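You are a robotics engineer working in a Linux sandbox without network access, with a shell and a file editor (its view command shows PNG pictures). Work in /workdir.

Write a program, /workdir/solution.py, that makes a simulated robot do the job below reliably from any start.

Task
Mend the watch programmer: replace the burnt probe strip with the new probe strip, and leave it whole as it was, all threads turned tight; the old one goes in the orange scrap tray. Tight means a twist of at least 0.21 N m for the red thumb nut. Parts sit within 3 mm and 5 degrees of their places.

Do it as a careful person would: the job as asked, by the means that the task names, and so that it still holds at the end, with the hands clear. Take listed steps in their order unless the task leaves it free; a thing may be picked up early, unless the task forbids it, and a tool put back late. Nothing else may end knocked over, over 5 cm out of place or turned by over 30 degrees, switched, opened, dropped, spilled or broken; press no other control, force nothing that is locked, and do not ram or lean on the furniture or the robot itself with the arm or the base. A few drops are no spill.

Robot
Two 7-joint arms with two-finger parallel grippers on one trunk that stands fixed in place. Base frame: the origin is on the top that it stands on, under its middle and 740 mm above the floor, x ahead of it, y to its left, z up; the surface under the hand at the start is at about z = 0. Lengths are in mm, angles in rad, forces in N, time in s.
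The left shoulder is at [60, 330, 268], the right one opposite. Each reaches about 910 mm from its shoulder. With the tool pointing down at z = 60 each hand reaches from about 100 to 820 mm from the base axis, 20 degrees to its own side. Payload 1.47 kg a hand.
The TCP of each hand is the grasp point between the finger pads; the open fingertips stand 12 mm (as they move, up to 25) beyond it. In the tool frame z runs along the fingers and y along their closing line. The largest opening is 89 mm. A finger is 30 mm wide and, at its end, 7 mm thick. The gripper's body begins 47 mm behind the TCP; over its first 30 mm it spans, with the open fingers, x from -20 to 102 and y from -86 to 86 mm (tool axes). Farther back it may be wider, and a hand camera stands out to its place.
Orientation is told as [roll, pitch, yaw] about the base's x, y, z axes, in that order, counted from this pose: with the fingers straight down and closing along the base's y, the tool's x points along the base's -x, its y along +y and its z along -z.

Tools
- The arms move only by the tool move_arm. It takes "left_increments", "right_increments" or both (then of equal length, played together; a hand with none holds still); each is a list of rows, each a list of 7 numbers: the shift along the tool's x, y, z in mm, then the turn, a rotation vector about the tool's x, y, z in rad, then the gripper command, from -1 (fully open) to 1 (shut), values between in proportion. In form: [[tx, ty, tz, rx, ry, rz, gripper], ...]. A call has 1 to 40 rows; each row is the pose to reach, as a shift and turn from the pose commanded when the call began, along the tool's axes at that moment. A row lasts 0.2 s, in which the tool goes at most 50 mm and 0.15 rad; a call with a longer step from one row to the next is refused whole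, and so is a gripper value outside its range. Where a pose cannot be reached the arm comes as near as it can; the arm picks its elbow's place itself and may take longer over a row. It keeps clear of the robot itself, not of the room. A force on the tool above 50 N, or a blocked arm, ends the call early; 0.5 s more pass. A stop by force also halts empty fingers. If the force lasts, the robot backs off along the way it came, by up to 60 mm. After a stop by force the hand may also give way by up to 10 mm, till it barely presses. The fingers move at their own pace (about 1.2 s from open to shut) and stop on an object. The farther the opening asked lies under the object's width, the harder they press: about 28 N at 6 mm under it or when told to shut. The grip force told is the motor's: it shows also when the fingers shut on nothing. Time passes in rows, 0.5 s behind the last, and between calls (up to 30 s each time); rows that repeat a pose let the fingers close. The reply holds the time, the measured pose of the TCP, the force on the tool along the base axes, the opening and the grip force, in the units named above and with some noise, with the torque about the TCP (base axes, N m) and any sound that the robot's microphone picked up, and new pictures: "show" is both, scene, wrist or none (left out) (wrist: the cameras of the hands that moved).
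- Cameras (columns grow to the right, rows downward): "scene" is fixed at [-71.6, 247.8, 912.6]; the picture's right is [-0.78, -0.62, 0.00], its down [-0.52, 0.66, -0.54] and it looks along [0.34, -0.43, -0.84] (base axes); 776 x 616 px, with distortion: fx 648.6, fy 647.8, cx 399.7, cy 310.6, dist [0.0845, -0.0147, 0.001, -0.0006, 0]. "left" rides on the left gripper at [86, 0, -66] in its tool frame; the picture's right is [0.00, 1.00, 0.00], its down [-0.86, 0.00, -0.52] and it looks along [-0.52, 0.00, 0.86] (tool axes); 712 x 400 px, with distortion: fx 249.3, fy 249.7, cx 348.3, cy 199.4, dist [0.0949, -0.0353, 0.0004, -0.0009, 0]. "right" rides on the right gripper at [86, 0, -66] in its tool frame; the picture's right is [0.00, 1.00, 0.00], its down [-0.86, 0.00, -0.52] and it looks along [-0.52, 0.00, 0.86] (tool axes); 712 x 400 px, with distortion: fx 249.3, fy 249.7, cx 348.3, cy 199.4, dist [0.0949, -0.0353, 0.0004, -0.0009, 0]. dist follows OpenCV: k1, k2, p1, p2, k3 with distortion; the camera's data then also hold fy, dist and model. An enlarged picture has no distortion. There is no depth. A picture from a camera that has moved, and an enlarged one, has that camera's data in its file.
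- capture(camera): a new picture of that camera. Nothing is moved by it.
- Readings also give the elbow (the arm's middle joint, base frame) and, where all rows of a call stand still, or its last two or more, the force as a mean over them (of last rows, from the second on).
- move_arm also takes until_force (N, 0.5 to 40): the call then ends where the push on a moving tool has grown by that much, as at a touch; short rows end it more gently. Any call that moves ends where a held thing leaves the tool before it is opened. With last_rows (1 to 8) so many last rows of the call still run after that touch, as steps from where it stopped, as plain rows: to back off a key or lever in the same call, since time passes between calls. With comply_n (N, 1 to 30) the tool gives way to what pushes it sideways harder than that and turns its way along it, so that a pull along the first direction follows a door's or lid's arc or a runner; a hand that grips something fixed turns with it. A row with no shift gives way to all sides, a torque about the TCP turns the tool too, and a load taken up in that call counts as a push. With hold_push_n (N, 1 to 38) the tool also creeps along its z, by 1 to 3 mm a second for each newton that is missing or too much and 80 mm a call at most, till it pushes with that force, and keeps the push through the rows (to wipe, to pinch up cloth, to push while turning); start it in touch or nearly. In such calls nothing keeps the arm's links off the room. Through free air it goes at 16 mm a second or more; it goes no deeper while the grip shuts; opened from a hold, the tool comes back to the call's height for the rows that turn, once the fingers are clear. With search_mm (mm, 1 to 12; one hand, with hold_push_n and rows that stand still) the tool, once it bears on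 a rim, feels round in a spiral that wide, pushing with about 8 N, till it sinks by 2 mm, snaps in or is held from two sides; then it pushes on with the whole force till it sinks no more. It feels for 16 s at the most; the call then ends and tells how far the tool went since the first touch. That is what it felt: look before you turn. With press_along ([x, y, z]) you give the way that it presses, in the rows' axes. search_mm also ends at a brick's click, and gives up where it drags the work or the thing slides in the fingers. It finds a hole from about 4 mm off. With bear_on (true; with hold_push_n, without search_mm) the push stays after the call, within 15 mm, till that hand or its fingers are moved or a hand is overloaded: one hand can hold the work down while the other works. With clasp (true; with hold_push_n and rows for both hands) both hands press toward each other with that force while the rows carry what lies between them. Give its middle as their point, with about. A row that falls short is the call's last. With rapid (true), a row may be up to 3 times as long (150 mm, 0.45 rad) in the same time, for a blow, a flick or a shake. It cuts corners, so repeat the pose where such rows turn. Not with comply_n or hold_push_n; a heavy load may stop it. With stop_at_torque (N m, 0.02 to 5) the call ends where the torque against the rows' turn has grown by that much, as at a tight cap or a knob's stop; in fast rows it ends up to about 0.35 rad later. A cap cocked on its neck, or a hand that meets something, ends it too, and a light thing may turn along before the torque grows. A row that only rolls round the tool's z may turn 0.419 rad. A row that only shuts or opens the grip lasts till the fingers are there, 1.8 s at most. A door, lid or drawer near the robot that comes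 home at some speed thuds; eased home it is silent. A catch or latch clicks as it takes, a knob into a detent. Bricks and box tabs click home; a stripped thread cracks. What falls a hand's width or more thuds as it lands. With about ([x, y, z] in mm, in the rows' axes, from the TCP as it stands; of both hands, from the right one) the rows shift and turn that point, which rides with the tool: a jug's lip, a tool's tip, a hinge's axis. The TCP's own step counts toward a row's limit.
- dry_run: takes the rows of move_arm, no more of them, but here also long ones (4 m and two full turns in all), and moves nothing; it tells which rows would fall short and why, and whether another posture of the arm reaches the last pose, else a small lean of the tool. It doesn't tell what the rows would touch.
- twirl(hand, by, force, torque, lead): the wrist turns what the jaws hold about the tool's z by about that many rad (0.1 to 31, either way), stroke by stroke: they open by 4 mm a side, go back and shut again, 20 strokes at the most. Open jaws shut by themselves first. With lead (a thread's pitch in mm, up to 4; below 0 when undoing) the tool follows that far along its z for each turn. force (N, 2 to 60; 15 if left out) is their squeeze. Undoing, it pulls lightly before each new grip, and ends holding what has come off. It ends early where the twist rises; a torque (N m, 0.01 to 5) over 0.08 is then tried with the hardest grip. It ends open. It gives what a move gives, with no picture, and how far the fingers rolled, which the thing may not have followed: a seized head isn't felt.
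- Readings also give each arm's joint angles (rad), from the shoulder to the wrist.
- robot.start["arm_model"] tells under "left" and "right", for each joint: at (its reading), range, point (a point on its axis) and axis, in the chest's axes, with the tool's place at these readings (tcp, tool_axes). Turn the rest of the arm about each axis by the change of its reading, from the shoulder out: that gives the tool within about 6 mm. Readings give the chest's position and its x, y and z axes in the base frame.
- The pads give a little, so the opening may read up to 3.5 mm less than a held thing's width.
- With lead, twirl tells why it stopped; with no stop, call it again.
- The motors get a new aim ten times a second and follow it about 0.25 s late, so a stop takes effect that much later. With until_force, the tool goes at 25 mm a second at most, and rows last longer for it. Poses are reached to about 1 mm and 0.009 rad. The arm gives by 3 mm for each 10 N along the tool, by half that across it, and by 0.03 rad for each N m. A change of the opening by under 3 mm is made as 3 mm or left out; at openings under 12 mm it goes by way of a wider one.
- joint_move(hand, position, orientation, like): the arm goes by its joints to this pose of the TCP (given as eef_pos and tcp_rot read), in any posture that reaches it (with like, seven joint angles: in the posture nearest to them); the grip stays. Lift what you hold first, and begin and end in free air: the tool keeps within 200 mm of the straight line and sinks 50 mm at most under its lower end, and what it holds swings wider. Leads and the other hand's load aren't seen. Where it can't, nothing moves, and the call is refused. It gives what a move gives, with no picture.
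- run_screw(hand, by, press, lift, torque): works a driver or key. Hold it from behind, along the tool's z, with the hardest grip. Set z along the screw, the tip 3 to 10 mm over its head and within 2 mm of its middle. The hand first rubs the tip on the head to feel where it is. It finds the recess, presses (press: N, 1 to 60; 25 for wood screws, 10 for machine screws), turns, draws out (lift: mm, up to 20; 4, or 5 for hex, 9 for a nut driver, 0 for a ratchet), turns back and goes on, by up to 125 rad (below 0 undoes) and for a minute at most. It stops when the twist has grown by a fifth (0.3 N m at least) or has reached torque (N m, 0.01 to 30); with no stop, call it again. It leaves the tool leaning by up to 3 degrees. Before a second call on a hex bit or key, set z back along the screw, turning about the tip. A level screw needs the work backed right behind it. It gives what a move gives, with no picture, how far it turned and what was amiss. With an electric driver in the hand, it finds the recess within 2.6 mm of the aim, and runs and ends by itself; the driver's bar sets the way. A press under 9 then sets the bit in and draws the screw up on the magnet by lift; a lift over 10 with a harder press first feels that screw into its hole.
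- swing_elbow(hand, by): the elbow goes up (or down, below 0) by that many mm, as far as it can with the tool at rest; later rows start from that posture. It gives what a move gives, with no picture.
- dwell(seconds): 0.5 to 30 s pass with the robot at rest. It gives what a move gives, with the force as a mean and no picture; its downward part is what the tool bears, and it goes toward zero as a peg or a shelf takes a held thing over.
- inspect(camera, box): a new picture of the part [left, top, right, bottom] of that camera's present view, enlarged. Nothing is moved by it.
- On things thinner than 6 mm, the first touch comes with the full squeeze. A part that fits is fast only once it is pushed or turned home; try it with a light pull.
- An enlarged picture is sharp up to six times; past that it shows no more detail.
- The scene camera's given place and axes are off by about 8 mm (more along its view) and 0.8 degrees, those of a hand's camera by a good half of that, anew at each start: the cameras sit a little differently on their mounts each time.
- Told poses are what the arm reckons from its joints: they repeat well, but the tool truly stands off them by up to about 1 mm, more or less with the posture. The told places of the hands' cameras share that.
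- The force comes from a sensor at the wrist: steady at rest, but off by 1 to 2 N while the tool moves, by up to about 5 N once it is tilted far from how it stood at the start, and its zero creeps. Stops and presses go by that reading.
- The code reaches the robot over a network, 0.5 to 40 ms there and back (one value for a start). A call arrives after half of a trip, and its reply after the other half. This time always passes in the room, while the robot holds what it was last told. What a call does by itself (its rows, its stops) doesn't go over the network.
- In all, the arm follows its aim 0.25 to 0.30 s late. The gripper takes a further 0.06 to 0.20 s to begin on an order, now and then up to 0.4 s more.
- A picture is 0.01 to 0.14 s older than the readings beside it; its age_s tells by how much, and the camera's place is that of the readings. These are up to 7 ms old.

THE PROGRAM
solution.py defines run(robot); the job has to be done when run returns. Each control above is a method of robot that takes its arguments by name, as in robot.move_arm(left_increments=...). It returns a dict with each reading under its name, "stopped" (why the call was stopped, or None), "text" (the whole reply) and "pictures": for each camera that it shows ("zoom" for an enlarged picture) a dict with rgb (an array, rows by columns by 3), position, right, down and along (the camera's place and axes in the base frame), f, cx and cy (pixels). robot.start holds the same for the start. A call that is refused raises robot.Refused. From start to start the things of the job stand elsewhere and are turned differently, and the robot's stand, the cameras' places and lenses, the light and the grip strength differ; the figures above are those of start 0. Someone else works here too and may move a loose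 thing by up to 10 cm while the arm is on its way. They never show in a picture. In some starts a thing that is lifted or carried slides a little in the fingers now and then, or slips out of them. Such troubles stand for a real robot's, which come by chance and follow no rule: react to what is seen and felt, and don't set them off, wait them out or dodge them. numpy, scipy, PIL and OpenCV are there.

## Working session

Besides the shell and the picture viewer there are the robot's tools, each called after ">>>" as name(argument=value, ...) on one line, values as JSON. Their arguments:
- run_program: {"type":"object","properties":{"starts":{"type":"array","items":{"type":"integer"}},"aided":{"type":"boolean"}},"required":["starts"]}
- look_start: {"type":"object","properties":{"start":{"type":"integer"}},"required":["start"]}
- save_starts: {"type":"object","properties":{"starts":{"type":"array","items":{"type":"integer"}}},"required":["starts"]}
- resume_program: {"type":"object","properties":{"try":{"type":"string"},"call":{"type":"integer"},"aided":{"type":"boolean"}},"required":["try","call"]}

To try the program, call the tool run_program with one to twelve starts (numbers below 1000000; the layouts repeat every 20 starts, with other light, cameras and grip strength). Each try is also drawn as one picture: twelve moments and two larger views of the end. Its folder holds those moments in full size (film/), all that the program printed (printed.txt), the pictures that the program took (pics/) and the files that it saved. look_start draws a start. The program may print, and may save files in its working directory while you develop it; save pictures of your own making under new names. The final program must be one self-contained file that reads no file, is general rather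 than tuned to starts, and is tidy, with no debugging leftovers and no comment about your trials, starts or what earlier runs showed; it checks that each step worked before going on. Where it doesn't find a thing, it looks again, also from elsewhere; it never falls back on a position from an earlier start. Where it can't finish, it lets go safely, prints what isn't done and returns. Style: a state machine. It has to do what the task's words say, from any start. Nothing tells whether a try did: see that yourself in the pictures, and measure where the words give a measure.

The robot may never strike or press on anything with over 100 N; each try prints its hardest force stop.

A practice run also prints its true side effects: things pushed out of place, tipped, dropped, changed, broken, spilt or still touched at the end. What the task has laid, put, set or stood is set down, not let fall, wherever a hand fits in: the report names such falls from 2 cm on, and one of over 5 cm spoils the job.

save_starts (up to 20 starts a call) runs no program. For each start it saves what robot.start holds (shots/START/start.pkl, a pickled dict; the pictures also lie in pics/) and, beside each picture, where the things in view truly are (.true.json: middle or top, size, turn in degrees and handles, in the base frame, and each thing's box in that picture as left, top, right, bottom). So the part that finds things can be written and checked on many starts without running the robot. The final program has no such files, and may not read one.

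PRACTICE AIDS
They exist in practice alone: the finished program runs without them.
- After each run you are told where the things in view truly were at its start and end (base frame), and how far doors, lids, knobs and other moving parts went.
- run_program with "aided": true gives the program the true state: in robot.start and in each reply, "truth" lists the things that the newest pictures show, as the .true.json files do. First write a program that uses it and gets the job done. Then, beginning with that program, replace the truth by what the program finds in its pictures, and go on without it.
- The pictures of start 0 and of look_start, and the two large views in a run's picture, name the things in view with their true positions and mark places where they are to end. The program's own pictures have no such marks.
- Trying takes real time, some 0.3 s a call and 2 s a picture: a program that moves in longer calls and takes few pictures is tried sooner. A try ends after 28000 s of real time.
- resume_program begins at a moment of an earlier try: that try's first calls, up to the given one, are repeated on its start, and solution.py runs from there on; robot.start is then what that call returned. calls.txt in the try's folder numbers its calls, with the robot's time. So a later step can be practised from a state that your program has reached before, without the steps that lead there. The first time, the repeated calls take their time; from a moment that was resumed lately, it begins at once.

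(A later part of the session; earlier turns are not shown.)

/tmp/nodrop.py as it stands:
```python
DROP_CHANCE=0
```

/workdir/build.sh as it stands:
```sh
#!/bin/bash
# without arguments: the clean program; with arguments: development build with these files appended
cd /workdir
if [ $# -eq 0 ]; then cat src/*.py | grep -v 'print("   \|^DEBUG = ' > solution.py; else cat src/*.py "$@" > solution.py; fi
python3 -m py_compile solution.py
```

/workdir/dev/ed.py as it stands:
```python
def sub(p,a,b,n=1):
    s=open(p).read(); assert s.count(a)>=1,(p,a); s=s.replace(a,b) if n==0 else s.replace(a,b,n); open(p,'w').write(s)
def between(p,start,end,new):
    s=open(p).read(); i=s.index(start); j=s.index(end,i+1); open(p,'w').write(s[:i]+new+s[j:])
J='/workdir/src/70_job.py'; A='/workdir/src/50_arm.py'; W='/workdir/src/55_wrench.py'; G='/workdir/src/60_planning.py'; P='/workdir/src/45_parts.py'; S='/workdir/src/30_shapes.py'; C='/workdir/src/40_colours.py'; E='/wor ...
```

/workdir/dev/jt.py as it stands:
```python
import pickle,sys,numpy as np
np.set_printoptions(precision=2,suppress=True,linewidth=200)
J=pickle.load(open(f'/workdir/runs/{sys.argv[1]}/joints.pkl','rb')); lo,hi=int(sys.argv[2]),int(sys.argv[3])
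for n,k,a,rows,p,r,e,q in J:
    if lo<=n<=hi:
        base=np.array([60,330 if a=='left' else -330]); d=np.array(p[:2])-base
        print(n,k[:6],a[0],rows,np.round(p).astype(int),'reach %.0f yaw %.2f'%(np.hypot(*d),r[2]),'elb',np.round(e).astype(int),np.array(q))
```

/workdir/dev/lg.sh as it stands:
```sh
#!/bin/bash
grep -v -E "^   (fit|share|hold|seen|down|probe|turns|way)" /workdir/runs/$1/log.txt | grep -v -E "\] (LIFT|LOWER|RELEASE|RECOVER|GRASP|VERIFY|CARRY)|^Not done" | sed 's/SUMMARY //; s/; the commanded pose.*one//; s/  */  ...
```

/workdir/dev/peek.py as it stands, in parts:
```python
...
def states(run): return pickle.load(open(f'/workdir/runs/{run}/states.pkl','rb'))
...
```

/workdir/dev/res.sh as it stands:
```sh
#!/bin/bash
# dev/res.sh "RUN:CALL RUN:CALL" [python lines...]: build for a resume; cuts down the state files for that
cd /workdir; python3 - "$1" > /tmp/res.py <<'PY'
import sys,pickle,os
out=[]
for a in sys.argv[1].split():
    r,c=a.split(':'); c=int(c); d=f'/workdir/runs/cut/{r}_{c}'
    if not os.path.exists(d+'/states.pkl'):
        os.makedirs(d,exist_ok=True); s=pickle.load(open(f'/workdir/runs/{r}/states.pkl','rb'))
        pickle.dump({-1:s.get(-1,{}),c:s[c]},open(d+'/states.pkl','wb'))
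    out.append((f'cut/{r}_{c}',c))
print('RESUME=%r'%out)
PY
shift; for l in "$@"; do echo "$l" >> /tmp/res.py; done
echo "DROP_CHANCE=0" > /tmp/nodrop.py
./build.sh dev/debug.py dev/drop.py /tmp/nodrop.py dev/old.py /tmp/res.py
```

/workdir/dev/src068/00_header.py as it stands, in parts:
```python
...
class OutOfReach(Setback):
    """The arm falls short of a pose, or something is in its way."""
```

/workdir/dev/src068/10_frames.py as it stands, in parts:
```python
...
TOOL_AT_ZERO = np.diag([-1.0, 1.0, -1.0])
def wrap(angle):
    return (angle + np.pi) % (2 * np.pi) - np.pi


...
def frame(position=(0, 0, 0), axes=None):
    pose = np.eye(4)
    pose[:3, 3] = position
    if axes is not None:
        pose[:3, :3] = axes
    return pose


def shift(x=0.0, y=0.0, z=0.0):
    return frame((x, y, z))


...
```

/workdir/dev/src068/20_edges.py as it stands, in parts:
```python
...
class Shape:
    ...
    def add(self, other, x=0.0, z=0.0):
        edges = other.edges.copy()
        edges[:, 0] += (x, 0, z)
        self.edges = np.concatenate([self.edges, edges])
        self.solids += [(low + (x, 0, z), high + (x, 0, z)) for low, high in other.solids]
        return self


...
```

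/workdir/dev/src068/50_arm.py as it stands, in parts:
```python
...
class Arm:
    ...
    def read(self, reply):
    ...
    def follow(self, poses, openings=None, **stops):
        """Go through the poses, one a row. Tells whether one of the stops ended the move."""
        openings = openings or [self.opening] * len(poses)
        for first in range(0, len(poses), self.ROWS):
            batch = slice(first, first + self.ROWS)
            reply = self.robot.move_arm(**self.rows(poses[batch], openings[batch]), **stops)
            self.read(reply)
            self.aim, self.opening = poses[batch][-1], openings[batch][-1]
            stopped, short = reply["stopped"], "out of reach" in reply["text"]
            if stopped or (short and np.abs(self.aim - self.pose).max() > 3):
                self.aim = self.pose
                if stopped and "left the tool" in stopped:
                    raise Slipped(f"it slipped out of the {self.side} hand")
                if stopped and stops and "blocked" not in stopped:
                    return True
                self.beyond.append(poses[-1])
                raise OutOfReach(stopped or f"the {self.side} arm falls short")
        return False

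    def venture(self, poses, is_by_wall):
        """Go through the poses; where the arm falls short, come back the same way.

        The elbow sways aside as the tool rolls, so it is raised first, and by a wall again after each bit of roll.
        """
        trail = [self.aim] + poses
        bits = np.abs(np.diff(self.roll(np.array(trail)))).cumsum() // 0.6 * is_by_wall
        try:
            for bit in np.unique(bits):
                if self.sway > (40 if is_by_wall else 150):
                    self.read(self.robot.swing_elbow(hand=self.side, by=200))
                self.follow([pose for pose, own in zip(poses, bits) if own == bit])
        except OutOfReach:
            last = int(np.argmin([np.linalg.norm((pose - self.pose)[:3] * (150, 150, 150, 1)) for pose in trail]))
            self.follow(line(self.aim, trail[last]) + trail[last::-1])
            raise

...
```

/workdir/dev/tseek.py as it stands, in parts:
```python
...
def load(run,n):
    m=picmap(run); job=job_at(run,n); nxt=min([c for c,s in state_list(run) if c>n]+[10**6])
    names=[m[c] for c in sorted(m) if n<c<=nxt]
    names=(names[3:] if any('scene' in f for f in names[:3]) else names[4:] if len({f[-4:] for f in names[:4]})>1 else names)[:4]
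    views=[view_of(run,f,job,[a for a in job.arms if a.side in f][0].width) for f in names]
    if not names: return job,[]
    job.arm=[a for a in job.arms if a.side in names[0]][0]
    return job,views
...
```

View /tmp/m.png

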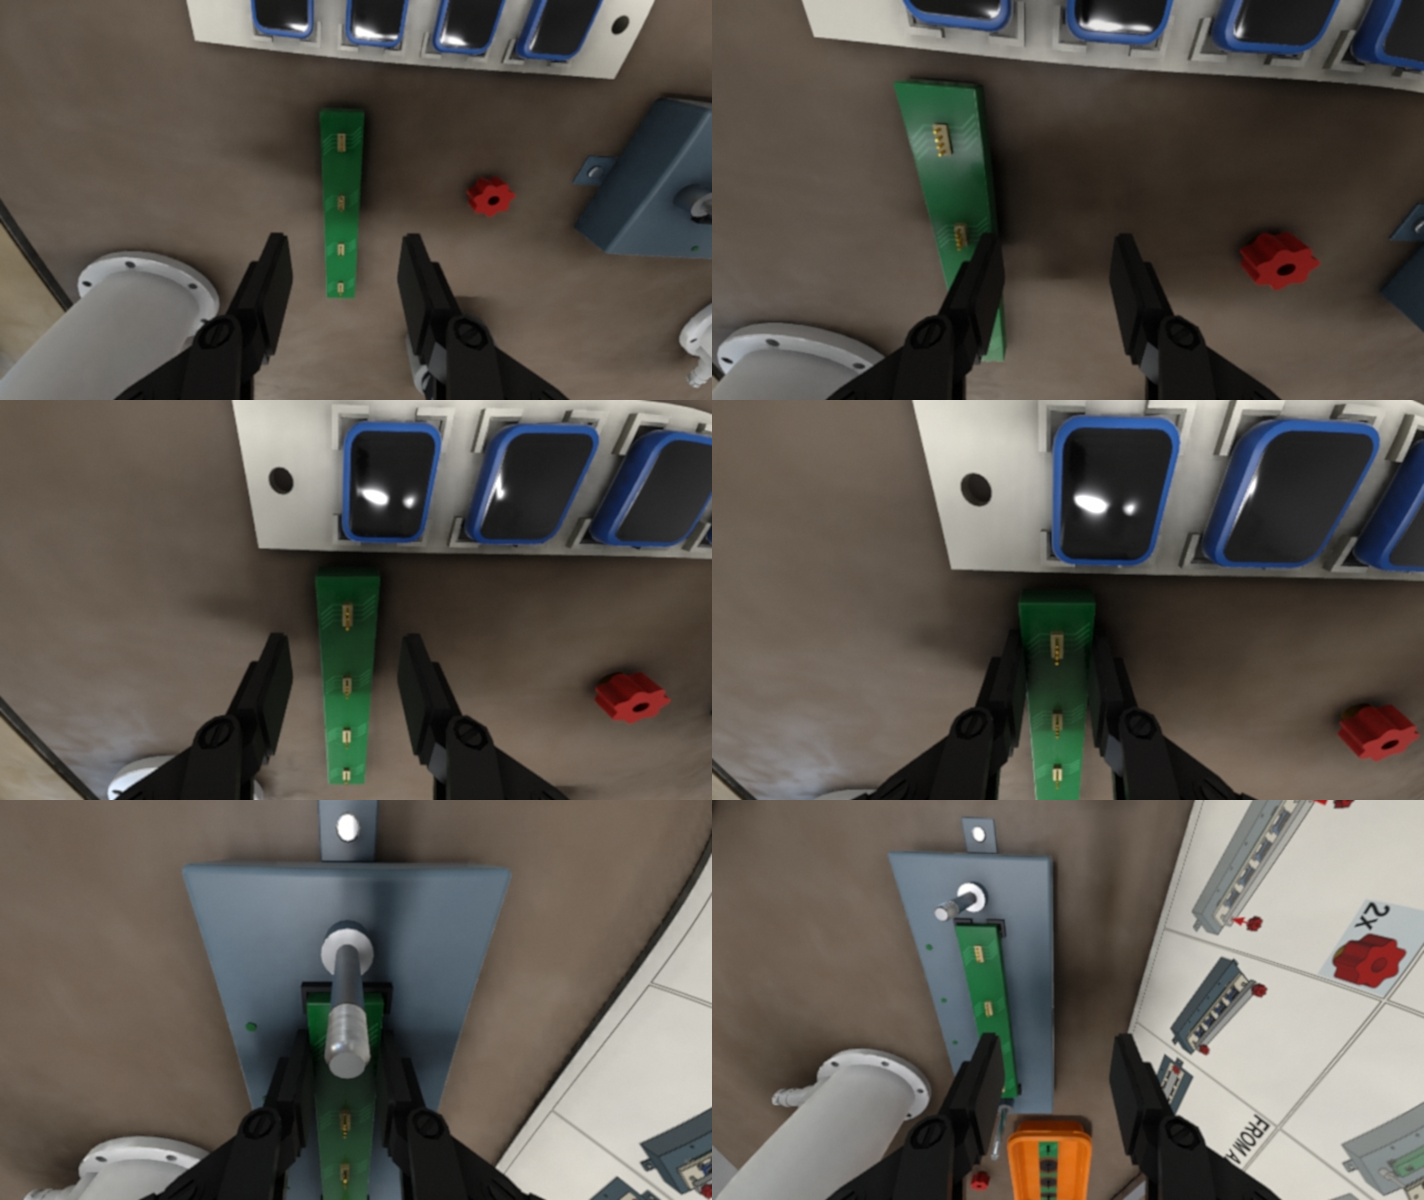

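```bash
cd /workdir && python3 dev/jt.py 068_start17 798 816; sed -n '/^\[799/,/^\[816/p' runs/068_start17/log.txt | cut -c1-200 | head -50; python3 - <<'E'
import pickle
s=pickle.load(open('/workdir/runs/068_start17/states.pkl','rb'))
print(sorted(s)[-25:])
E
grep -n "^ *80[4-9]\|^ *81[0-2]" runs/068_start17/calls.txt | cut -c1-200
```

```text
798 move_a r 5 [ 496 -421   88] reach 445 yaw -3.10 elb [ 151 -347  551] [-0.16  0.14 -0.04  2.31  0.01  0.69 -0.26]
799 move_a r 6 [ 498 -426   79] reach 448 yaw 2.76 elb [ 159 -348  548] [-0.13  0.17 -0.08  2.31  0.02  0.67  0.15]
801 move_a r 2 [ 508 -430   74] reach 459 yaw 2.76 elb [ 208 -364  524] [-0.22  0.36 -0.02  2.02  0.05  1.02  0.11]
802 move_a r 3 [ 503 -427   50] reach 454 yaw 2.76 elb [ 216 -365  519] [-0.21  0.39 -0.02  2.05  0.06  0.95  0.11]
803 move_a r 2 [ 503 -428   52] reach 454 yaw 2.76 elb [ 215 -365  520] [-0.21  0.39 -0.02  2.05  0.06  0.95  0.11]
804 move_a r 7 [ 498 -426   30] reach 448 yaw 2.76 elb [ 223 -366  515] [-0.21  0.42 -0.02  2.08  0.06  0.9   0.1 ]
805 move_a r 1 [ 498 -426   30] reach 448 yaw 2.76 elb [ 223 -366  515] [-0.21  0.42 -0.02  2.08  0.06  0.9   0.1 ]
806 move_a r 1 [ 498 -426   33] reach 448 yaw 2.76 elb [ 221 -366  516] [-0.21  0.41 -0.02  2.08  0.06  0.9   0.1 ]
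807 move_a r 16 [ 524 -467   52] reach 484 yaw -3.11 elb [ 152 -480  508] [-1.28  0.53  1.08  2.57  0.71 -0.39 -1.17]
808 move_a r 13 [ 498 -429   32] reach 449 yaw 2.75 elb [ 225 -353  515] [-0.09  0.42 -0.15  2.08  0.13  0.9   0.06]
809 move_a r 1 [ 498 -429   36] reach 449 yaw 2.75 elb [ 223 -353  516] [-0.09  0.41 -0.15  2.08  0.13  0.91  0.06]
810 move_a r 9 [ 338 -430   87] reach 296 yaw 2.08 elb [   9 -335  561] [-0.14 -0.34 -0.23  2.83 -0.12  0.65  0.8 ]
811 move_a r 15 [ 245 -355   58] reach 186 yaw 1.93 elb [-128 -495  430] [ 0.55 -1.09 -0.93  3.18 -1.08  1.12  1.85]
812 move_a r 18 [ 243 -357   57] reach 185 yaw 1.92 elb [-128 -495  430] [ 0.55 -1.1  -0.94  3.18 -1.09  1.13  1.87]
813 move_a r 1 [ 241 -360   56] reach 183 yaw 1.92 elb [-128 -495  429] [ 0.55 -1.1  -0.94  3.18 -1.09  1.15  1.87]
814 move_a r 1 [ 233 -372   54] reach 178 yaw 1.90 elb [-128 -496  429] [ 0.55 -1.1  -0.95  3.18 -1.12  1.2   1.9 ]
815 move_a r 1 [ 226 -381   52] reach 174 yaw 1.89 elb [-128 -495  430] [ 0.55 -1.09 -0.95  3.18 -1.13  1.24  1.92]
816 move_a r 1 [ 224 -385   52] reach 173 yaw 1.89 elb [-128 -495  429] [ 0.55 -1.1  -0.95  3.18 -1.14  1.26  1.92]
[799 1513s] PICK_UP  
[805 1520s] LIFT  
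   hold d [0. 0. 0.] [0 0 0] | true-est [11.3 -0.5 -9.7] span 39 est tilt 1401
[806 1520s] CARRY  
   !! 807 stopped in row 13 (right hand): the arm was blocked (forearm on something outside); the commanded pose is now the measured one ([151.9, -480.1, 507.9], [-1.285, 0.532, 1.084, 2.569, 0.707, -
Setback in CARRY: stopped in row 13 (right hand): the arm was blocked (forearm on something outside); the commanded pose is now the measured one
[808 1527s] RECOVER  
[808 1527s] LIFT  
   hold d [0. 0. 0.] [0 0 0] | true-est [ 11.2  -0.3 -10.2] span 39 est tilt 1398
[809 1528s] CARRY  
   !! 811 stopped in row 9 (right hand): the arm was blocked (forearm on something outside); the commanded pose is now the measured one ([-128.1, -495.0, 430.1], [0.548, -1.094, -0.932, 3.176, -1.079,
   !! 812 stopped in row 2 (right hand): the arm was blocked (forearm on something outside); the commanded pose is now the measured one ([-128.1, -495.0, 430.1], [0.55, -1.096, -0.935, 3.176, -1.086, 
Setback in CARRY: stopped in row 2 (right hand): the arm was blocked (forearm on something outside); the commanded pose is now the measured one
[812 1534s] RECOVER  
[812 1534s] LIFT  
   !! 813 stopped in row 1 (right hand): the arm was blocked (forearm on something outside); the commanded pose is now the measured one ([-128.0, -494.9, 428.9], [0.55, -1.096, -0.937, 3.176, -1.093, 
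Setback in LIFT: stopped in row 1 (right hand): the arm was blocked (forearm on something outside); the commanded pose is now the measured one
[813 1535s] RECOVER  
[813 1535s] LIFT  
   !! 814 stopped in row 1 (right hand): the arm was blocked (forearm on something outside); the commanded pose is now the measured one ([-128.0, -496.0, 429.1], [0.552, -1.096, -0.948, 3.176, -1.122,
Setback in LIFT: stopped in row 1 (right hand): the arm was blocked (forearm on something outside); the commanded pose is now the measured one
[814 1537s] RECOVER  
[814 1537s] LIFT  
   !! 815 stopped in row 1 (right hand): the arm was blocked (forearm on something outside); the commanded pose is now the measured one ([-128.1, -494.9, 429.8], [0.55, -1.094, -0.948, 3.176, -1.134, 
Setback in LIFT: stopped in row 1 (right hand): the arm was blocked (forearm on something outside); the commanded pose is now the measured one
[815 1540s] RECOVER  
[815 1540s] LIFT  
   !! 816 stopped in row 1 (right hand): the arm was blocked; the commanded pose is now the measured one ([-127.8, -495.0, 429.2], [0.55, -1.098, -0.949, 3.176, -1.143, 1.258, 1.92])
Setback in LIFT: stopped in row 1 (right hand): the arm was blocked; the commanded pose is now the measured one
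[816 1541s] RECOVER  
[743, 745, 760, 764, 771, 772, 773, 777, 779, 795, 799, 805, 806, 808, 809, 812, 813, 814, 815, 816, 817, 818, 819, 820, 822]
804:804 1518.1 s move_arm
805:805 1519.7 s move_arm
806:806 1520.4 s move_arm
807:807 1523.6 s move_arm
808:808 1527.0 s move_arm
809:809 1527.9 s move_arm
810:810 1530.3 s move_arm
811:811 1533.6 s move_arm
812:812 1534.4 s move_arm
```

```bash
cd /workdir && cat dev/debug.py | head -120; cat dev/old.py; cat dev/peek.py
```

```text
# ======== development wrapper
import pickle, io, time
np.set_printoptions(precision=2, suppress=True, linewidth=200)
RESUME = None
BIG = {}
JOINTS = []
STOP = None
class Counting:
    def __init__(s, r): s.__dict__.update(r=r, n=0, clock=0, truth=[], last=None)
    def __getattr__(s, k):
        v = getattr(s.r, k)
        if k in ("start", "Refused"): return v
        def f(**kw):
            s.n += 1
            rep = v(**kw); s.clock = rep.get("clock", s.clock)
            if rep.get("truth"):
                for t in rep["truth"]:
                    if t["name"] in ("leaflet", "orange scrap tray") and "centre" in t:
                        o = s.__dict__.setdefault("was", {}).get(t["name"], t["centre"]); s.was[t["name"]] = t["centre"]
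                        if np.linalg.norm(np.subtract(o, t["centre"])) > 3: print("   !! MOVED", s.n, t["name"], o, t["centre"])
                s.truth = rep["truth"]
            t = rep.get("text", "")
            for a in ("left", "right"):
                if a + "_elbow" in rep and (kw.get("hand") == a or a + "_increments" in kw):
                    JOINTS.append((s.n, k, a, len(kw.get(a + "_increments", ())), rep[a + "_eef_pos"], rep[a + "_tcp_rot"], rep[a + "_elbow"], rep[a + "_joint angles"]))
            for l in t.split("\n"):
                if "sound" in l or ("out of reach" in l and k != "swing_elbow") or ("fall short" in l): print("   !!", s.n, l[:170])
            if rep.get("stopped") and "as was asked" not in rep["stopped"]: print("   !!", s.n, rep["stopped"][:150], *[(rep[a + "_elbow"], rep[a + "_joint angles"]) for a in ("left", "right") if "blocked" in rep["stopped"] and a in rep["stopped"]])
            return rep
        return f
_fit = fit
def fit(kind, guess, views, spans, freedom):
    p, sh = _fit(kind, guess, views, spans, freedom)
    d = inverse(guess) @ p
    print("   fit %.2f" % sh, d[:3, 3].round(1), (1000 * rotvec(d[:3, :3])).round().astype(int), "at", p[:3, 3].round(1))
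    return p, sh
_cal = calibrate
def calibrate(views, guess, camera):
    p, sh = _cal(views, guess, camera)
    print("   cal %.2f n=%d" % (sh, len(views)), camera.error[:3], (1000 * camera.error[3:]).round(), p[:2, 3], "%.4f" % heading(p))
    return p, sh
_tighten = Wrench.turn
def _turn(self, angle, step=0.4, **stops):
    r0 = self.arm.roll(self.arm.aim); s = _tighten(self, angle, step, **stops)
    LOG.append(f"{self.arm.roll(self.arm.aim) - r0:.2f}:{self.arm.torque[2]:.2f}:{np.linalg.norm(self.arm.force[:2]):.0f}" if abs(angle) > 0.06 else f"{self.arm.torque[2]:.2f}")
    return s
LOG = []
Wrench.turn = _turn
_ch = Job.check_hold
def _check(self):
    h0 = self.held.copy()
    try: _ch(self)
    finally:
        d = inverse(h0) @ self.held; p = self.arm.pose @ self.held
        c = apply(p, (0, 0, {BAR: 9, PLATE: 5.7, STRIP: 10, BURNT_STRIP: 10, NUT: 9.5, MODULE: 5.5, BARE_PLATE: 5.7}[self.part.kind]))
        t = true_of(self, tname(self.part), c)
        s = f"   hold d {d[:3, 3].round(1)} {(1000 * rotvec(d[:3, :3])).round().astype(int)}"
        if t: s += f" | true-est {((np.array(t['centre']) - c) @ self.arm.pose[:3, :3]).round(1)} span {t['foot_top_z'][1] - t['foot_top_z'][0]:.0f} est tilt {1000 * tilt(p):.0f}"
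        print(s)
Job.check_hold = _check
KINDS = dict(NUT=NUT, BAR=BAR, PLATE=PLATE, STRIP=STRIP, BURNT_STRIP=BURNT_STRIP, MODULE=MODULE, BARE_PLATE=BARE_PLATE)
def run(robot):
    import sys, traceback
    out = sys.stdout; sys.stdout = open("log.txt", "w", buffering=1)
    try: _run(robot)
    except Exception: traceback.print_exc(file=sys.stdout)
    finally:
        sys.stdout.close(); sys.stdout = out
        L = [l.strip()[:110] for l in open("log.txt") if any(k in l for k in ("Setback", "MOVED", "Error", "SUMMARY"))]
        print("\n".join(L[-2:]))
def _run(robot):
    R = Counting(robot)
    class P(pickle.Pickler):
        def persistent_id(s, o):
            if o is R: return "R"
            if isinstance(o, Kind): return [k for k, v in KINDS.items() if v is o][0]
            if isinstance(o, enum.Enum): return type(o).__name__ + "." + o.name
            if isinstance(o, View): return "None"
            if isinstance(o, Chart): return "Chart()"
            if isinstance(o, np.ndarray) and o.size > 20000:
                BIG.setdefault(hash(o.tobytes()), o); return f"BIG[{hash(o.tobytes())}]"
            if isinstance(o, type) and o.__module__ == Job.__module__: return o.__name__
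    class U(pickle.Unpickler):
        def persistent_load(s, k): return R if k == "R" else eval(k.replace("DRAG", "PUSH"))
    saved = {-1: BIG}
    if RESUME:
        found = []
        for name, call in RESUME:
            old = pickle.load(open(f"/workdir/runs/{name}/states.pkl", "rb")); BIG.update(old.get(-1, {}))
            job, state = U(io.BytesIO(old[call])).load(); del old
            miss = sum(np.linalg.norm(a.pose[:3, 3] - robot.start[a.side + "_eef_pos"]) for a in job.arms)
            found.append((miss, name, call, job, state))
        miss, name, R.n, job, state = min(found, key=lambda f: f[0]); del found
        print("resumed", name, R.n, "miss", round(miss, 1))
        if "prepare" in globals(): state = prepare(job, state) or state
    else:
        job, state = Job(R), State.SURVEY
    try:
        while state is not State.END:
            b = io.BytesIO(); P(b).dump((job, state)); saved[R.n] = b.getvalue()
            extra = ""
            if state is State.SIGHT:
                extra = f"{job.arm.side} tool {inverse(job.held)[:2, 3].round()} roll {job.arm.roll(job.pose_for(job.arm) @ inverse(job.held)):.1f} -> {job.target.name} {job.goal[:2, 3].round()} {np.degrees(heading(job.goal)):.0f} roll {job.arm.roll(job.goal @ inverse(job.held)):.1f}"
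            if state not in (State.NEXT, State.PLAN): print(f"[{R.n} {R.clock:.0f}s] {state.name} {job.part.name if job.part and state is State.SIGHT else ''} {extra}")
            if STOP and STOP(job, state): break
            state = job.advance(state)
            if LOG: print("   turns", " ".join(LOG)); LOG.clear()
        if job.room.walls: print("ELBOW", [(a.side, round(clearance(shift(*a.base)[None], POINT, job.room.walls).item()), *min([(round(clearance(shift(*j[6])[None], POINT, job.room.walls).item()), j[0]) for j in JOINTS if j[2] == a.side] or [()])) for a in job.arms], sum(j[1] == "swing_elbow" for j in JOINTS))
        print("SUMMARY calls", R.n, "clock", round(R.clock), "MB", __import__("resource").getrusage(0).ru_maxrss // 1000, "left", [str(s) for s in job.steps][:1])
    finally:
        pickle.dump(saved, open("states.pkl", "wb")); pickle.dump(JOINTS, open("joints.pkl", "wb"))
def tname(part): return "watch module" if part.carrier else part.name.replace("left ", "").replace("right ", "")
def true_of(job, name, near):
    c=[t for t in job.robot.truth if name in t["name"] and "centre" in t]
    return min(c,key=lambda t:np.linalg.norm(np.array(t["centre"])-near)) if c else None

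def prepare(job, state):
    """Bring a state of run 035 or before up to date."""
    if not hasattr(job, "modules"):
        names = {p.name: p for p in job.room.parts}
        job.bar, job.plate = names["clamp bar"], names["nest plate"]
        job.modules = [Part(f"watch module {k}", MODULE, shift(x, 0, 8), Place.SEAT, job.plate) for k, x in enumerate(NESTS_X, 1)]
        job.room.parts += job.modules
        job.lost = []
        if job.part is job.plate: job.plate.kind = BARE_PLATE
        for arm in job.arms: arm.is_wound_up = False; arm.beyond = []
    for arm in job.arms: arm.read(job.robot.start)
    job.fall = getattr(job, 'fall', job.plate.pose)
    job.cleared = getattr(job, 'cleared', set())
    job.counts_due = getattr(job, 'counts_due', 3)
    if not getattr(job.room, 'walls', None): job.room.walls = [(job.room.device, low, np.add(low, 4000), 0) for low in ((620, -2000, -2000), (-2000, 400, -2000))]
    job.setbacks = min(job.setbacks, 1); job.plans = 0
    return globals().get("START_AT", state)
"""Offline access to a run: job states, pictures, overlays."""
import glob, io, json, pickle, sys, types
for _f in sorted(glob.glob('/workdir/src/*.py')): exec(open(_f).read())
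np.set_printoptions(precision=2,suppress=True,linewidth=180)
def loadpic(path):
    p=json.load(open(path.replace('.png','.json'))); p['rgb']=cv2.imread(path)[...,::-1].copy(); return p
def overlay(view,items,sc=1):
    im=cv2.resize(view.rgb.astype('u1')[...,::-1],None,fx=sc,fy=sc,interpolation=cv2.INTER_CUBIC)
    for shape,pose in items:
        s=Scan(view,shape,pose,1)
        if s.count:
            for u in s.origin: cv2.circle(im,tuple(np.rint(((u+.5)*sc-.5)*16).astype(int)),16,(0,255,255),-1,cv2.LINE_AA,4)
    return im
def tile(ims,cols,out='/workdir/m0.png'):
    h=max(i.shape[0] for i in ims); w=max(i.shape[1] for i in ims)
    W=np.zeros((h*((len(ims)+cols-1)//cols),w*cols,3),'u1')
    for k,i in enumerate(ims): W[k//cols*h:k//cols*h+i.shape[0],k%cols*w:k%cols*w+i.shape[1]]=i
    cv2.imwrite(out,W)
def ortho(view,pose,xr,yr,z,res):
    X,Y=np.meshgrid(np.arange(xr[0],xr[1],res),np.arange(yr[1],yr[0],-res))
    return view.sample(view.rgb,view.project(apply(pose,np.dstack([X,Y,X*0+z])))).astype('u1')[...,::-1].copy()
def states(run): return pickle.load(open(f'/workdir/runs/{run}/states.pkl','rb'))
def job_at(run,n):
    st=states(run); n=max(k for k in st if k<=n); globals()['BIG']=st.get(-1,{})
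    class U(pickle.Unpickler):
        def persistent_load(s,k): return None if k=='R' else eval(k.replace('DRAG','PUSH'),globals())
        def find_class(s,m,name): return globals()[name] if name in globals() and not m.startswith('numpy') else super().find_class(m,name)
    return U(io.BytesIO(st[n])).load()[0]
def view_of(run,name,job,width=None):
    side=name.split('_')[1]
    arm=[a for a in job.arms if a.side==side]
    v=View(loadpic(f'/workdir/runs/{run}/pics/{name}.png'), arm[0].camera if arm else Camera())
    if arm:
        axes=np.column_stack([(0,1,0),(-.857,0,-.516),(-.516,0,.857)])
        v.tool=v.told@inverse(frame((86,0,-66),turn(rotvec(axes))))
        if width:
            a=types.SimpleNamespace(width=width,pose=v.tool); v.blinds=Arm.fingers(a)
    return v
def picmap(run):
    calls=[l.split() for l in open(f'/workdir/runs/{run}/calls.txt')]
    caps=[int(c[0]) for c in calls if c[-1]=='capture']
    fs=[f.split('/')[-1][:-4] for f in sorted(glob.glob(f'/workdir/runs/{run}/pics/*.png'),key=lambda f:int(f.split('/')[-1].split('_')[0])) if '/000_' not in f]
    caps=caps[len(caps)-len(fs):]
    return dict(zip(caps,fs))
def held_view(run,c,m):
    job=job_at(run,c); arm=job.arm
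    v=View(loadpic(f'/workdir/runs/{run}/pics/{m[c]}.png'),arm.camera,arm.fingers()); return job,v
import re
def state_list(run): return [(int(a),b) for a,b in re.findall(r'^\[(\d+) \d+s\] (\w+)',open(f'/workdir/runs/{run}/log.txt').read(),re.M)]
```

```bash
cd /workdir && cat > /tmp/e.py <<'E'
exec(open('/workdir/dev/ed.py').read())
sub(A, '''                self.beyond.append(poses[-1])
                raise OutOfReach(stopped or f"the {self.side} arm falls short")
        return False
''', '''                self.beyond.append(poses[-1])
                if stopped:
                    self.raise_elbow(40)
                raise OutOfReach(stopped or f"the {self.side} arm falls short")
        return False

    def raise_elbow(self, sway):
        """Bring the elbow back above the arm, if it has swayed farther aside than this."""
        if self.sway > sway:
            self.read(self.robot.swing_elbow(hand=self.side, by=200))
''')
sub(A, '''                if self.sway > (40 if is_by_wall else 150):
                    self.read(self.robot.swing_elbow(hand=self.side, by=200))
''', '''                self.raise_elbow(40 if is_by_wall else 150)
''')
E
python3 /tmp/e.py; python3 dev/lint.py; dev/res.sh "068_start17:809" 'STOP = lambda job, state: job.robot.n > 860'
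```

```text
(no output)
```

>>> resume_program(try="068_start17", call=809, aided=true)

```text
start 17: the program ran to its end; ended at 1623 s after 55 calls; force stops 0; side effects: pressed on wallx- with the arm or base; picture: runs/070_start17/film.png
truly, at the start (base frame, mm): new probe strip middle [189.0, 244.0, 10.0], turned -101.0 degrees; nest plate middle [330.0, 45.0, 53.0], turned -90.0 degrees; clamp bar middle [330.0, 45.0, 75.0], turned -90.0 degrees; blue watch module middle [330.0, 120.0, 60.0], turned -90.0 degrees; blue watch module middle [330.0, 70.0, 60.0], turned -90.0 degrees; blue watch module middle [330.0, 20.0, 60.0], turned -90.0 degrees; blue watch module middle [330.0, -30.0, 60.0], turned -90.0 degrees; red thumb nut middle [330.0, 160.0, 93.0], turned -90.0 degrees; red thumb nut middle [330.0, -70.0, 93.0], turned -90.0 degrees; orange scrap tray top [380.0, -275.0, 4.0], turned -90.0 degrees; leaflet middle [583.0, 64.0, 133.0], turned -99.0 degrees; orange scrap tray middle [380.0, -275.0, 17.0], turned -90.0 degrees
truly, at the end (base frame, mm): new probe strip middle [189.0, 244.0, 10.0], turned -101.0 degrees; nest plate middle [401.0, 456.0, 6.0], turned 157.0 degrees; clamp bar middle [351.0, 311.0, 9.0], turned -45.0 degrees; blue watch module middle [197.0, 39.0, 6.0], turned -71.0 degrees; blue watch module middle [493.0, 537.0, 6.0], turned 158.0 degrees; blue watch module middle [272.0, -456.0, 6.0], turned 179.0 degrees; blue watch module middle [435.0, -431.0, 6.0], turned -117.0 degrees; red thumb nut middle [194.0, 89.0, 10.0], turned 166.0 degrees; red thumb nut middle [466.0, 327.0, 10.0], turned -125.0 degrees; burnt probe strip middle [330.0, 45.0, 45.0], turned -90.0 degrees; orange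 scrap tray top [393.0, -267.0, 4.0], turned -85.0 degrees; orange scrap tray middle [393.0, -267.0, 17.0], turned -85.0 degrees
SUMMARY exam True None lean 3.1 tilt 0.00 [ 271. -456.    6.] ([272.0, -456.0, 6.0], 180)
SUMMARY calls 864 clock 1623 MB 220 left ['watch module 3 on the table']
```

```bash
cd /workdir && dev/lg.sh 070_start17 220; python3 dev/jt.py 070_start17 809 835; cat runs/070_start17/printed.txt | tail -5
```

```text
resumed cut/068_start17_809 809 miss 1.1
 !! 810 stopped in row 7 (right hand): the held thing left the tool
Setback in CARRY: it slipped out of the right hand
[812 1534s] FIND 
exam True None lean 3.1 tilt 0.00 [ 271. -456. 6.] ([272.0, -456.0, 6.0], 180)
[860 1604s] SIGHT watch module 3 right tool [4. 0.] roll 0.5 -> TABLE [ 256. -360.] -68 roll -1.0
[864 1623s] PICK_UP 
ELBOW [('left', 670), ('right', 243, 194, 825)] 13
calls 864 clock 1623 MB 220 left ['watch module 3 on the table']
810 move_a r 9 [ 385 -443   67] reach 344 yaw 2.27 elb [  79 -345  565] [-0.08 -0.1  -0.26  2.69 -0.05  0.55  0.57]
811 move_a r 1 [ 385 -443   67] reach 344 yaw 2.27 elb [  79 -345  565] [-0.08 -0.1  -0.26  2.69 -0.05  0.55  0.57]
812 move_a r 8 [ 385 -443  150] reach 344 yaw 2.27 elb [  14 -337  562] [-0.1  -0.33 -0.23  2.6  -0.1   0.86  0.61]
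813 move_a r 5 [ 385 -439  158] reach 343 yaw 1.70 elb [  12 -328  562] [-0.19 -0.34 -0.14  2.59 -0.06  0.88  1.16]
814 move_a r 6 [ 389 -423  194] reach 342 yaw 1.16 elb [  -3 -314  558] [-0.26 -0.4  -0.02  2.53 -0.01  1.    1.72]
815 move_a r 7 [ 393 -406  230] reach 342 yaw 0.88 elb [ -14 -305  555] [-0.29 -0.44  0.06  2.46  0.02  1.12  2.01]
817 move_a r 10 [ 393 -438  202] reach 350 yaw 1.39 elb [   2 -319  560] [-0.24 -0.38 -0.07  2.49 -0.03  1.03  1.47]
818 move_a r 4 [ 393 -446  196] reach 353 yaw 1.84 elb [   5 -327  560] [-0.18 -0.36 -0.14  2.49 -0.06  1.01  1.02]
819 move_a r 6 [ 393 -453  190] reach 355 yaw 2.28 elb [   6 -335  561] [-0.12 -0.35 -0.21  2.5  -0.09  0.99  0.59]
821 move_a r 6 [ 398 -443  197] reach 357 yaw 2.90 elb [   3 -343  560] [-0.02 -0.36 -0.28  2.48 -0.12  1.01  0.01]
822 move_a r 7 [ 422 -405  226] reach 369 yaw -2.67 elb [   8 -357  560] [ 0.17 -0.36 -0.34  2.38 -0.13  1.1  -0.56]
823 move_a r 3 [ 426 -398  230] reach 372 yaw -2.60 elb [  10 -357  560] [ 0.19 -0.35 -0.34  2.37 -0.13  1.11 -0.62]
825 move_a r 9 [ 374 -381  202] reach 318 yaw -2.02 elb [ -39 -378  545] [ 0.27 -0.54 -0.39  2.58 -0.23  1.08 -1.09]
826 swing_ r 0 [ 374 -381  202] reach 318 yaw -2.02 elb [ -36 -346  549] [ 0.06 -0.51 -0.2   2.58 -0.12  1.06 -1.18]
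827 move_a r 5 [ 357 -375  193] reach 300 yaw -1.41 elb [ -55 -366  540] [ 0.17 -0.58 -0.3   2.65 -0.19  1.06 -1.71]
828 swing_ r 0 [ 357 -375  193] reach 300 yaw -1.42 elb [ -55 -366  540] [ 0.17 -0.58 -0.3   2.65 -0.19  1.06 -1.71]
829 move_a r 4 [ 352 -374  190] reach 296 yaw -1.20 elb [ -59 -374  537] [ 0.22 -0.61 -0.34  2.67 -0.22  1.07 -1.9 ]
831 swing_ r 0 [ 352 -374  190] reach 295 yaw -1.20 elb [ -55 -324  543] [-0.08 -0.57 -0.06  2.67 -0.04  1.05 -2.05]
832 move_a r 5 [ 350 -375  190] reach 294 yaw -1.72 elb [ -55 -308  542] [-0.18 -0.58  0.02  2.68  0.02  1.05 -1.59]
833 move_a r 5 [ 346 -378  192] reach 290 yaw -2.35 elb [ -54 -283  539] [-0.33 -0.6   0.15  2.68  0.1   1.06 -1.04]
834 move_a r 6 [ 338 -387  195] reach 284 yaw -3.04 elb [ -56 -256  532] [-0.47 -0.65  0.25  2.69  0.17  1.09 -0.46]
835 swing_ r 0 [ 338 -387  195] reach 284 yaw -3.03 elb [ -56 -256  532] [-0.47 -0.65  0.25  2.69  0.17  1.09 -0.46]
SUMMARY exam True None lean 3.1 tilt 0.00 [ 271. -456.    6.] ([272.0, -456.0, 6.0], 180)
SUMMARY calls 864 clock 1623 MB 220 left ['watch module 3 on the table']
```

```bash
cd /workdir && dev/res.sh "068_start17:812" 'STOP = lambda job, state: job.robot.n > 830' '_prep = prepare
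def prepare(job, state):
    _prep(job, state); a = job.arm
    print("sway", a.sway, a.pose[:3, 3])
    r = job.robot.swing_elbow(hand=a.side, by=200); print(r["text"][:600]); a.read(r); a.aim = a.pose
    print("sway", a.sway, a.pose[:3, 3])
    return state'
```

```text
(no output)
```

>>> resume_program(try="068_start17", call=812, aided=true)

```text
start 17: the program ran to its end; ended at 1555 s after 19 calls; force stops 0; side effects: pg watch is still touched; pressed on wallx- with the arm or base; picture: runs/071_start17/film.png
truly, at the start (base frame, mm): new probe strip middle [189.0, 244.0, 10.0], turned -101.0 degrees; nest plate middle [330.0, 45.0, 53.0], turned -90.0 degrees; clamp bar middle [330.0, 45.0, 75.0], turned -90.0 degrees; blue watch module middle [330.0, 120.0, 60.0], turned -90.0 degrees; blue watch module middle [330.0, 70.0, 60.0], turned -90.0 degrees; blue watch module middle [330.0, 20.0, 60.0], turned -90.0 degrees; blue watch module middle [330.0, -30.0, 60.0], turned -90.0 degrees; red thumb nut middle [330.0, 160.0, 93.0], turned -90.0 degrees; red thumb nut middle [330.0, -70.0, 93.0], turned -90.0 degrees; orange scrap tray top [380.0, -275.0, 4.0], turned -90.0 degrees; leaflet middle [583.0, 64.0, 133.0], turned -99.0 degrees; orange scrap tray middle [380.0, -275.0, 17.0], turned -90.0 degrees
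truly, at the end (base frame, mm): new probe strip middle [189.0, 244.0, 10.0], turned -101.0 degrees; nest plate middle [401.0, 456.0, 6.0], turned 157.0 degrees; clamp bar middle [351.0, 311.0, 9.0], turned -45.0 degrees; blue watch module middle [197.0, 39.0, 6.0], turned -71.0 degrees; blue watch module middle [493.0, 537.0, 6.0], turned 158.0 degrees; blue watch module middle [272.0, -456.0, 6.0], turned 179.0 degrees; blue watch module middle [215.0, -401.0, 39.0], turned -163.0 degrees; red thumb nut middle [194.0, 89.0, 10.0], turned 166.0 degrees; red thumb nut middle [466.0, 327.0, 10.0], turned -125.0 degrees; burnt probe strip middle [330.0, 45.0, 45.0], turned -90.0 degrees; orange scrap tray top [393.0, -267.0, 4.0], turned -85.0 degrees; orange scrap tray middle [393.0, -267.0, 17.0], turned -85.0 degrees
Setback in LIFT: stopped in row 1 (right hand): the arm was blocked (forearm on something outside); the comman
SUMMARY calls 831 clock 1555 MB 134 left ['watch module 3 on the table']
```

```bash
cd /workdir && head -30 runs/071_start17/log.txt | cut -c1-400; python3 dev/jt.py 071_start17 809 822; ls runs/071_start17/film
```

```text
resumed cut/068_start17_812 812 miss 2.6
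sway 158.46450875710994 [ 243.1 -356.9   57.5]
clock: 1535.3
left_eef_pos: [270.0, 327.8, 620.6]
left_tcp_rot: [0.002, 0.396, -3.138]
left_wrist_force: [0.1, 1.1, 1.0]
left_ft_torque: [-0.18, 0.09, -0.06]
left_grip_width: 60.9
left_grip_force: 0.0
left_joint angles: [0.002, -0.702, 0.003, 1.508, 0.002, 1.939, 0.009]
left_elbow: [-88.9, 330.1, 525.9]
right_eef_pos: [242.6, -357.2, 57.2]
right_tcp_rot: [0.025, 0.133, 1.92]
right_wrist_force: [1.2, 0.8, -1.2]
right_ft_torque: [-0.14, 0.17, -0.01]
right_grip_width: 32.6
right_grip_force: 28.0
right_joint angles: [0.55, -1.094, -0.935, 3.176, -1.086, 1.133, 1.868]
right_elbow: [-127.9, -494.9, 
sway 158.60051451343696 [ 242.6 -357.2   57.2]
[813 1535s] LIFT  
   !! 814 stopped in row 1 (right hand): the arm was blocked (forearm on something outside); the commanded pose is now the measured one ([-128.1, -494.9, 429.0], [0.55, -1.096, -0.937, 3.176, -1.096, 1.147, 1.869])
Setback in LIFT: stopped in row 1 (right hand): the arm was blocked (forearm on something outside); the commanded pose is now the measured one
[815 1537s] RECOVER  
[815 1537s] LIFT  
   !! 816 stopped in row 1 (right hand): the arm was blocked (forearm on something outside); the commanded pose is now the measured one ([-129.1, -494.8, 428.8], [0.548, -1.1, -0.941, 3.176, -1.105, 1.161, 1.873])
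Setback in LIFT: stopped in row 1 (right hand): the arm was blocked (forearm on something outside); the commanded pose is now the measured one
[817 1539s] RECOVER  
[817 1539s] LIFT  
   !! 818 stopped in row 1 (right hand): the arm was blocked (forearm on something outside); the commanded pose is now the measured one ([-128.9, -495.9, 427.0], [0.552, -1.103, -0.956, 3.176, -1.14, 1.21, 1.894])
813 swing_ r 0 [ 243 -357   57] reach 185 yaw 1.92 elb [-128 -495  430] [ 0.55 -1.09 -0.94  3.18 -1.09  1.13  1.87]
814 move_a r 1 [ 241 -361   57] reach 184 yaw 1.92 elb [-128 -495  429] [ 0.55 -1.1  -0.94  3.18 -1.1   1.15  1.87]
815 swing_ r 0 [ 241 -361   57] reach 184 yaw 1.92 elb [-128 -495  429] [ 0.55 -1.1  -0.94  3.18 -1.1   1.15  1.87]
816 move_a r 1 [ 239 -364   56] reach 182 yaw 1.92 elb [-129 -495  429] [ 0.55 -1.1  -0.94  3.18 -1.1   1.16  1.87]
817 swing_ r 0 [ 239 -364   56] reach 182 yaw 1.92 elb [-129 -495  429] [ 0.55 -1.1  -0.94  3.18 -1.1   1.16  1.87]
818 move_a r 1 [ 233 -376   54] reach 179 yaw 1.91 elb [-129 -496  427] [ 0.55 -1.1  -0.96  3.18 -1.14  1.21  1.89]
819 swing_ r 0 [ 235 -373   54] reach 180 yaw 1.91 elb [-129 -496  428] [ 0.55 -1.1  -0.95  3.18 -1.13  1.19  1.89]
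820 move_a r 1 [ 231 -379   53] reach 177 yaw 1.90 elb [-129 -496  427] [ 0.55 -1.1  -0.96  3.18 -1.15  1.22  1.9 ]
821 swing_ r 0 [ 230 -380   53] reach 177 yaw 1.90 elb [-129 -496  427] [ 0.55 -1.1  -0.96  3.18 -1.15  1.23  1.9 ]
822 move_a r 1 [ 228 -382   52] reach 176 yaw 1.90 elb [-129 -496  427] [ 0.55 -1.1  -0.96  3.18 -1.15  1.24  1.9 ]
00_1527s.png
01_1527s.png
02_1527s.png
03_1527s.png
04_1527s.png
05_1527s.png
06_1555s.png
07_1555s.png
08_1555s.png
09_1555s.png
10_1555s.png
11_1555s.png
```

```bash
cd /workdir && cp dev/src068/50_arm.py src/50_arm.py && cat > /tmp/sw.py <<'E'
exec(open('/workdir/dev/peek.py').read())
rows=[];near=[]
for f in sorted(glob.glob('/workdir/runs/0*/joints.pkl')):
    try: Jn=pickle.load(open(f,'rb'))
    except Exception: continue
    for n,k,side,cnt,pos,rot,elb,q in Jn:
        base=np.array([60,330 if side=='left' else -330.])
        pose=frame(np.array(pos),Rotation.from_euler('xyz',rot).as_matrix()@TOOL_AT_ZERO)
        t=np.arccos(-pose[2,2]); b=np.arctan2(pos[1]-base[1],pos[0]-base[0])
        roll=wrap(np.arctan2(pose[1,1],pose[0,1])+np.pi/2-b)
        w=(pose@shift(z=-250))[:2,3]-base; wb=np.arctan2(w[1],w[0])
        lat=(np.array(elb[:2])-base)@(-np.sin(wb),np.cos(wb))
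        if t>0.9 and pos[2]<90 and abs(pose[2,1])<0.1: rows.append((f.split('/')[-2],side,round(float(roll),2),round(np.linalg.norm(np.array(pos[:2])-base)),round(lat),round(q[5],2)))
        if t<0.05 and pos[2]<130 and np.linalg.norm(w)<240: near.append((np.linalg.norm(w)-np.interp(pos[2],(25,60,120),(185,172,155)),abs(lat),q[3]))
seen=set()
for r in sorted(rows,key=lambda r:(r[1],r[2])):
    key=(r[0],r[1],round(r[2],1))
    if key not in seen: seen.add(key); print(r)
near=np.array(near)
for lo in range(0,70,10):
    m=(near[:,0]>=lo)&(near[:,0]<lo+10)
    if m.any(): print(lo,m.sum(),np.percentile(near[m,1],(50,90,100)).round(),np.percentile(near[m,2],(50,100)).round(2))
E
python3 /tmp/sw.py; grep -h ELBOW runs/069*/log.txt runs/060*/log.txt | cut -c1-90
```

```text
('068_start17', 'left', -2.14, 350, -94, 1.84)
('064_start4', 'left', -1.65, 262, 250, 1.04)
('068_start17', 'left', -0.86, 473, -55, 1.2)
('064_start2', 'left', -0.71, 388, -90, 1.31)
('064_start2', 'left', -0.54, 433, -13, 1.02)
('064_start9', 'left', 0.79, 354, 67, 1.28)
('064_start2', 'left', 1.25, 221, -104, 0.96)
('068_start17', 'right', -1.24, 191, 16, 1.17)
('067_start17', 'right', -0.79, 505, 56, 0.78)
('064_start9', 'right', -0.6, 604, 3, 0.79)
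('060_start153', 'right', 1.05, 459, 52, 1.27)
('064_start3', 'right', 1.2, 449, 46, 1.33)
0 12 [223. 227. 227.] [3.13 3.15]
10 599 [110. 240. 266.] [3.14 3.16]
20 75 [ 63. 136. 261.] [3.16 3.16]
30 168 [ 44. 142. 277.] [3.12 3.16]
40 584 [ 41. 170. 277.] [3.08 3.13]
50 384 [ 48. 137. 277.] [3.06 3.09]
60 158 [ 36. 116. 217.] [3.02 3.07]
ELBOW [('left', 617, 513, 310), ('right', 450, 253, 129)] 2
ELBOW [('left', 667, 485, 242), ('right', 250, 170, 196)] 2
ELBOW [('left', 664, 557, 146), ('right', 250, 169, 221)] 0
ELBOW [('left', 348, 261, 108), ('right', 601, 434, 215)] 2
ELBOW [('left', 568, 455, 320), ('right', 398, 150, 145)] 31
ELBOW [('left', 619, 555, 260), ('right', 345, 177, 2)] 5
ELBOW [('left', 713, 582, 473), ('right', 201, 180, 222)] 3
ELBOW [('left', 569, 516, 26), ('right', 497, 233, 124)] 4
ELBOW [('left', 572, 507, 260), ('right', 347, 131, 142)] 13
ELBOW [('left', 615, 538, 120), ('right', 300, 176, 375)] 4
ELBOW [('left', 569, 493, 310), ('right', 349, 136, 144)] 9
ELBOW [('left', 612, 505, 271), ('right', 446, 249, 128)] 2
ELBOW [('left', 565, 500, 255), ('right', 346, 167, 442)] 9
ELBOW [('left', 616, 552, 267), ('right', 301, 116, 402)] 15
ELBOW [('left', 564, 483, 307), ('right', 348, 132, 143)] 11
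ELBOW [('left', 620, 513, 290), ('right', 446, 246, 433)] 2
ELBOW [('left', 620, 541, 121), ('right', 296, 153, 2)] 3
ELBOW [('left', 615, 523, 289), ('right', 398, 153, 144)] 14
ELBOW [('left', 566, 435, 1), ('right', 345, 177, 3)] 11
ELBOW [('left', 301, 302, 28), ('right', 598, 481, 138)] 0
ELBOW [('left', 663, 552, 325), ('right', 451, 325, 38)] 1
ELBOW [('left', 567, 506, 417), ('right', 506, 232, 472)] 5
ELBOW [('left', 571, 517, 1), ('right', 509, 237, 451)] 4
ELBOW [('left', 616, 557, 27), ('right', 400, 160, 144)] 22/tmp/sw.py:9: RuntimeWarning: invalid value encountered in arccos
  t=np.arccos(-pose[2,2]); b=np.arctan2(pos[1]-base[1],pos[0]-base[0])
```

```bash
cd /workdir && diff -r src dev/src068 && ./build.sh && wc -l solution.py && awk 'length>120{print FILENAME": "FNR": "length}' solution.py; grep -n "DEBUG\|open(\|pickle\|truth\|start [0-9]\|trial\|TODO" solution.py; grep -n "print(" solution.py; python3 - <<'E'
import ast,re,collections
src=open('/workdir/solution.py').read(); t=ast.parse(src)
names=collections.Counter(re.findall(r'[A-Za-z_]\w*',src))
defs=set()
for n in ast.walk(t):
    if isinstance(n,(ast.FunctionDef,ast.ClassDef)): defs.add(n.name)
    if isinstance(n,ast.Name) and isinstance(n.ctx,ast.Store): defs.add(n.id)
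    if isinstance(n,ast.Attribute) and isinstance(n.ctx,ast.Store): defs.add(n.attr)
    if isinstance(n,ast.alias): defs.add(n.asname or n.name)
print([d for d in sorted(defs) if names[d]<2 and d.upper() not in names])
# unused locals
for f in ast.walk(t):
    if isinstance(f,ast.FunctionDef):
        st={n.id for n in ast.walk(f) if isinstance(n,ast.Name) and isinstance(n.ctx,ast.Store)}|{a.arg for a in f.args.args}
        ld={n.id for n in ast.walk(f) if isinstance(n,ast.Name) and isinstance(n.ctx,ast.Load)}
        u=st-ld-{'_','self'}
        if u: print(f.name,f.lineno,u)
E
```

```text
2508 solution.py
solution.py: 2130: 121
887:        self.open = [self.is_open(self.chart.points + level * UP) & is_over_table(self.chart.points)
890:    def is_open(self, points):
984:    places, looks, found = places[volume.is_open(places) & (places[:, 2] > 3)], [], []
1697:            print(f"Setback in {state.name}: {trouble}")
1847:            print(f"Done: {self.steps.pop(0)}.")
2396:            print(f"The {nut.name} stands {twist:.2f} N m.")
2496:        print("The programmer is whole again." if share > 0.5 else "The programmer doesn't look as it did.")
2501:            print(f"Not done: {step}.")
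['__str__']
```

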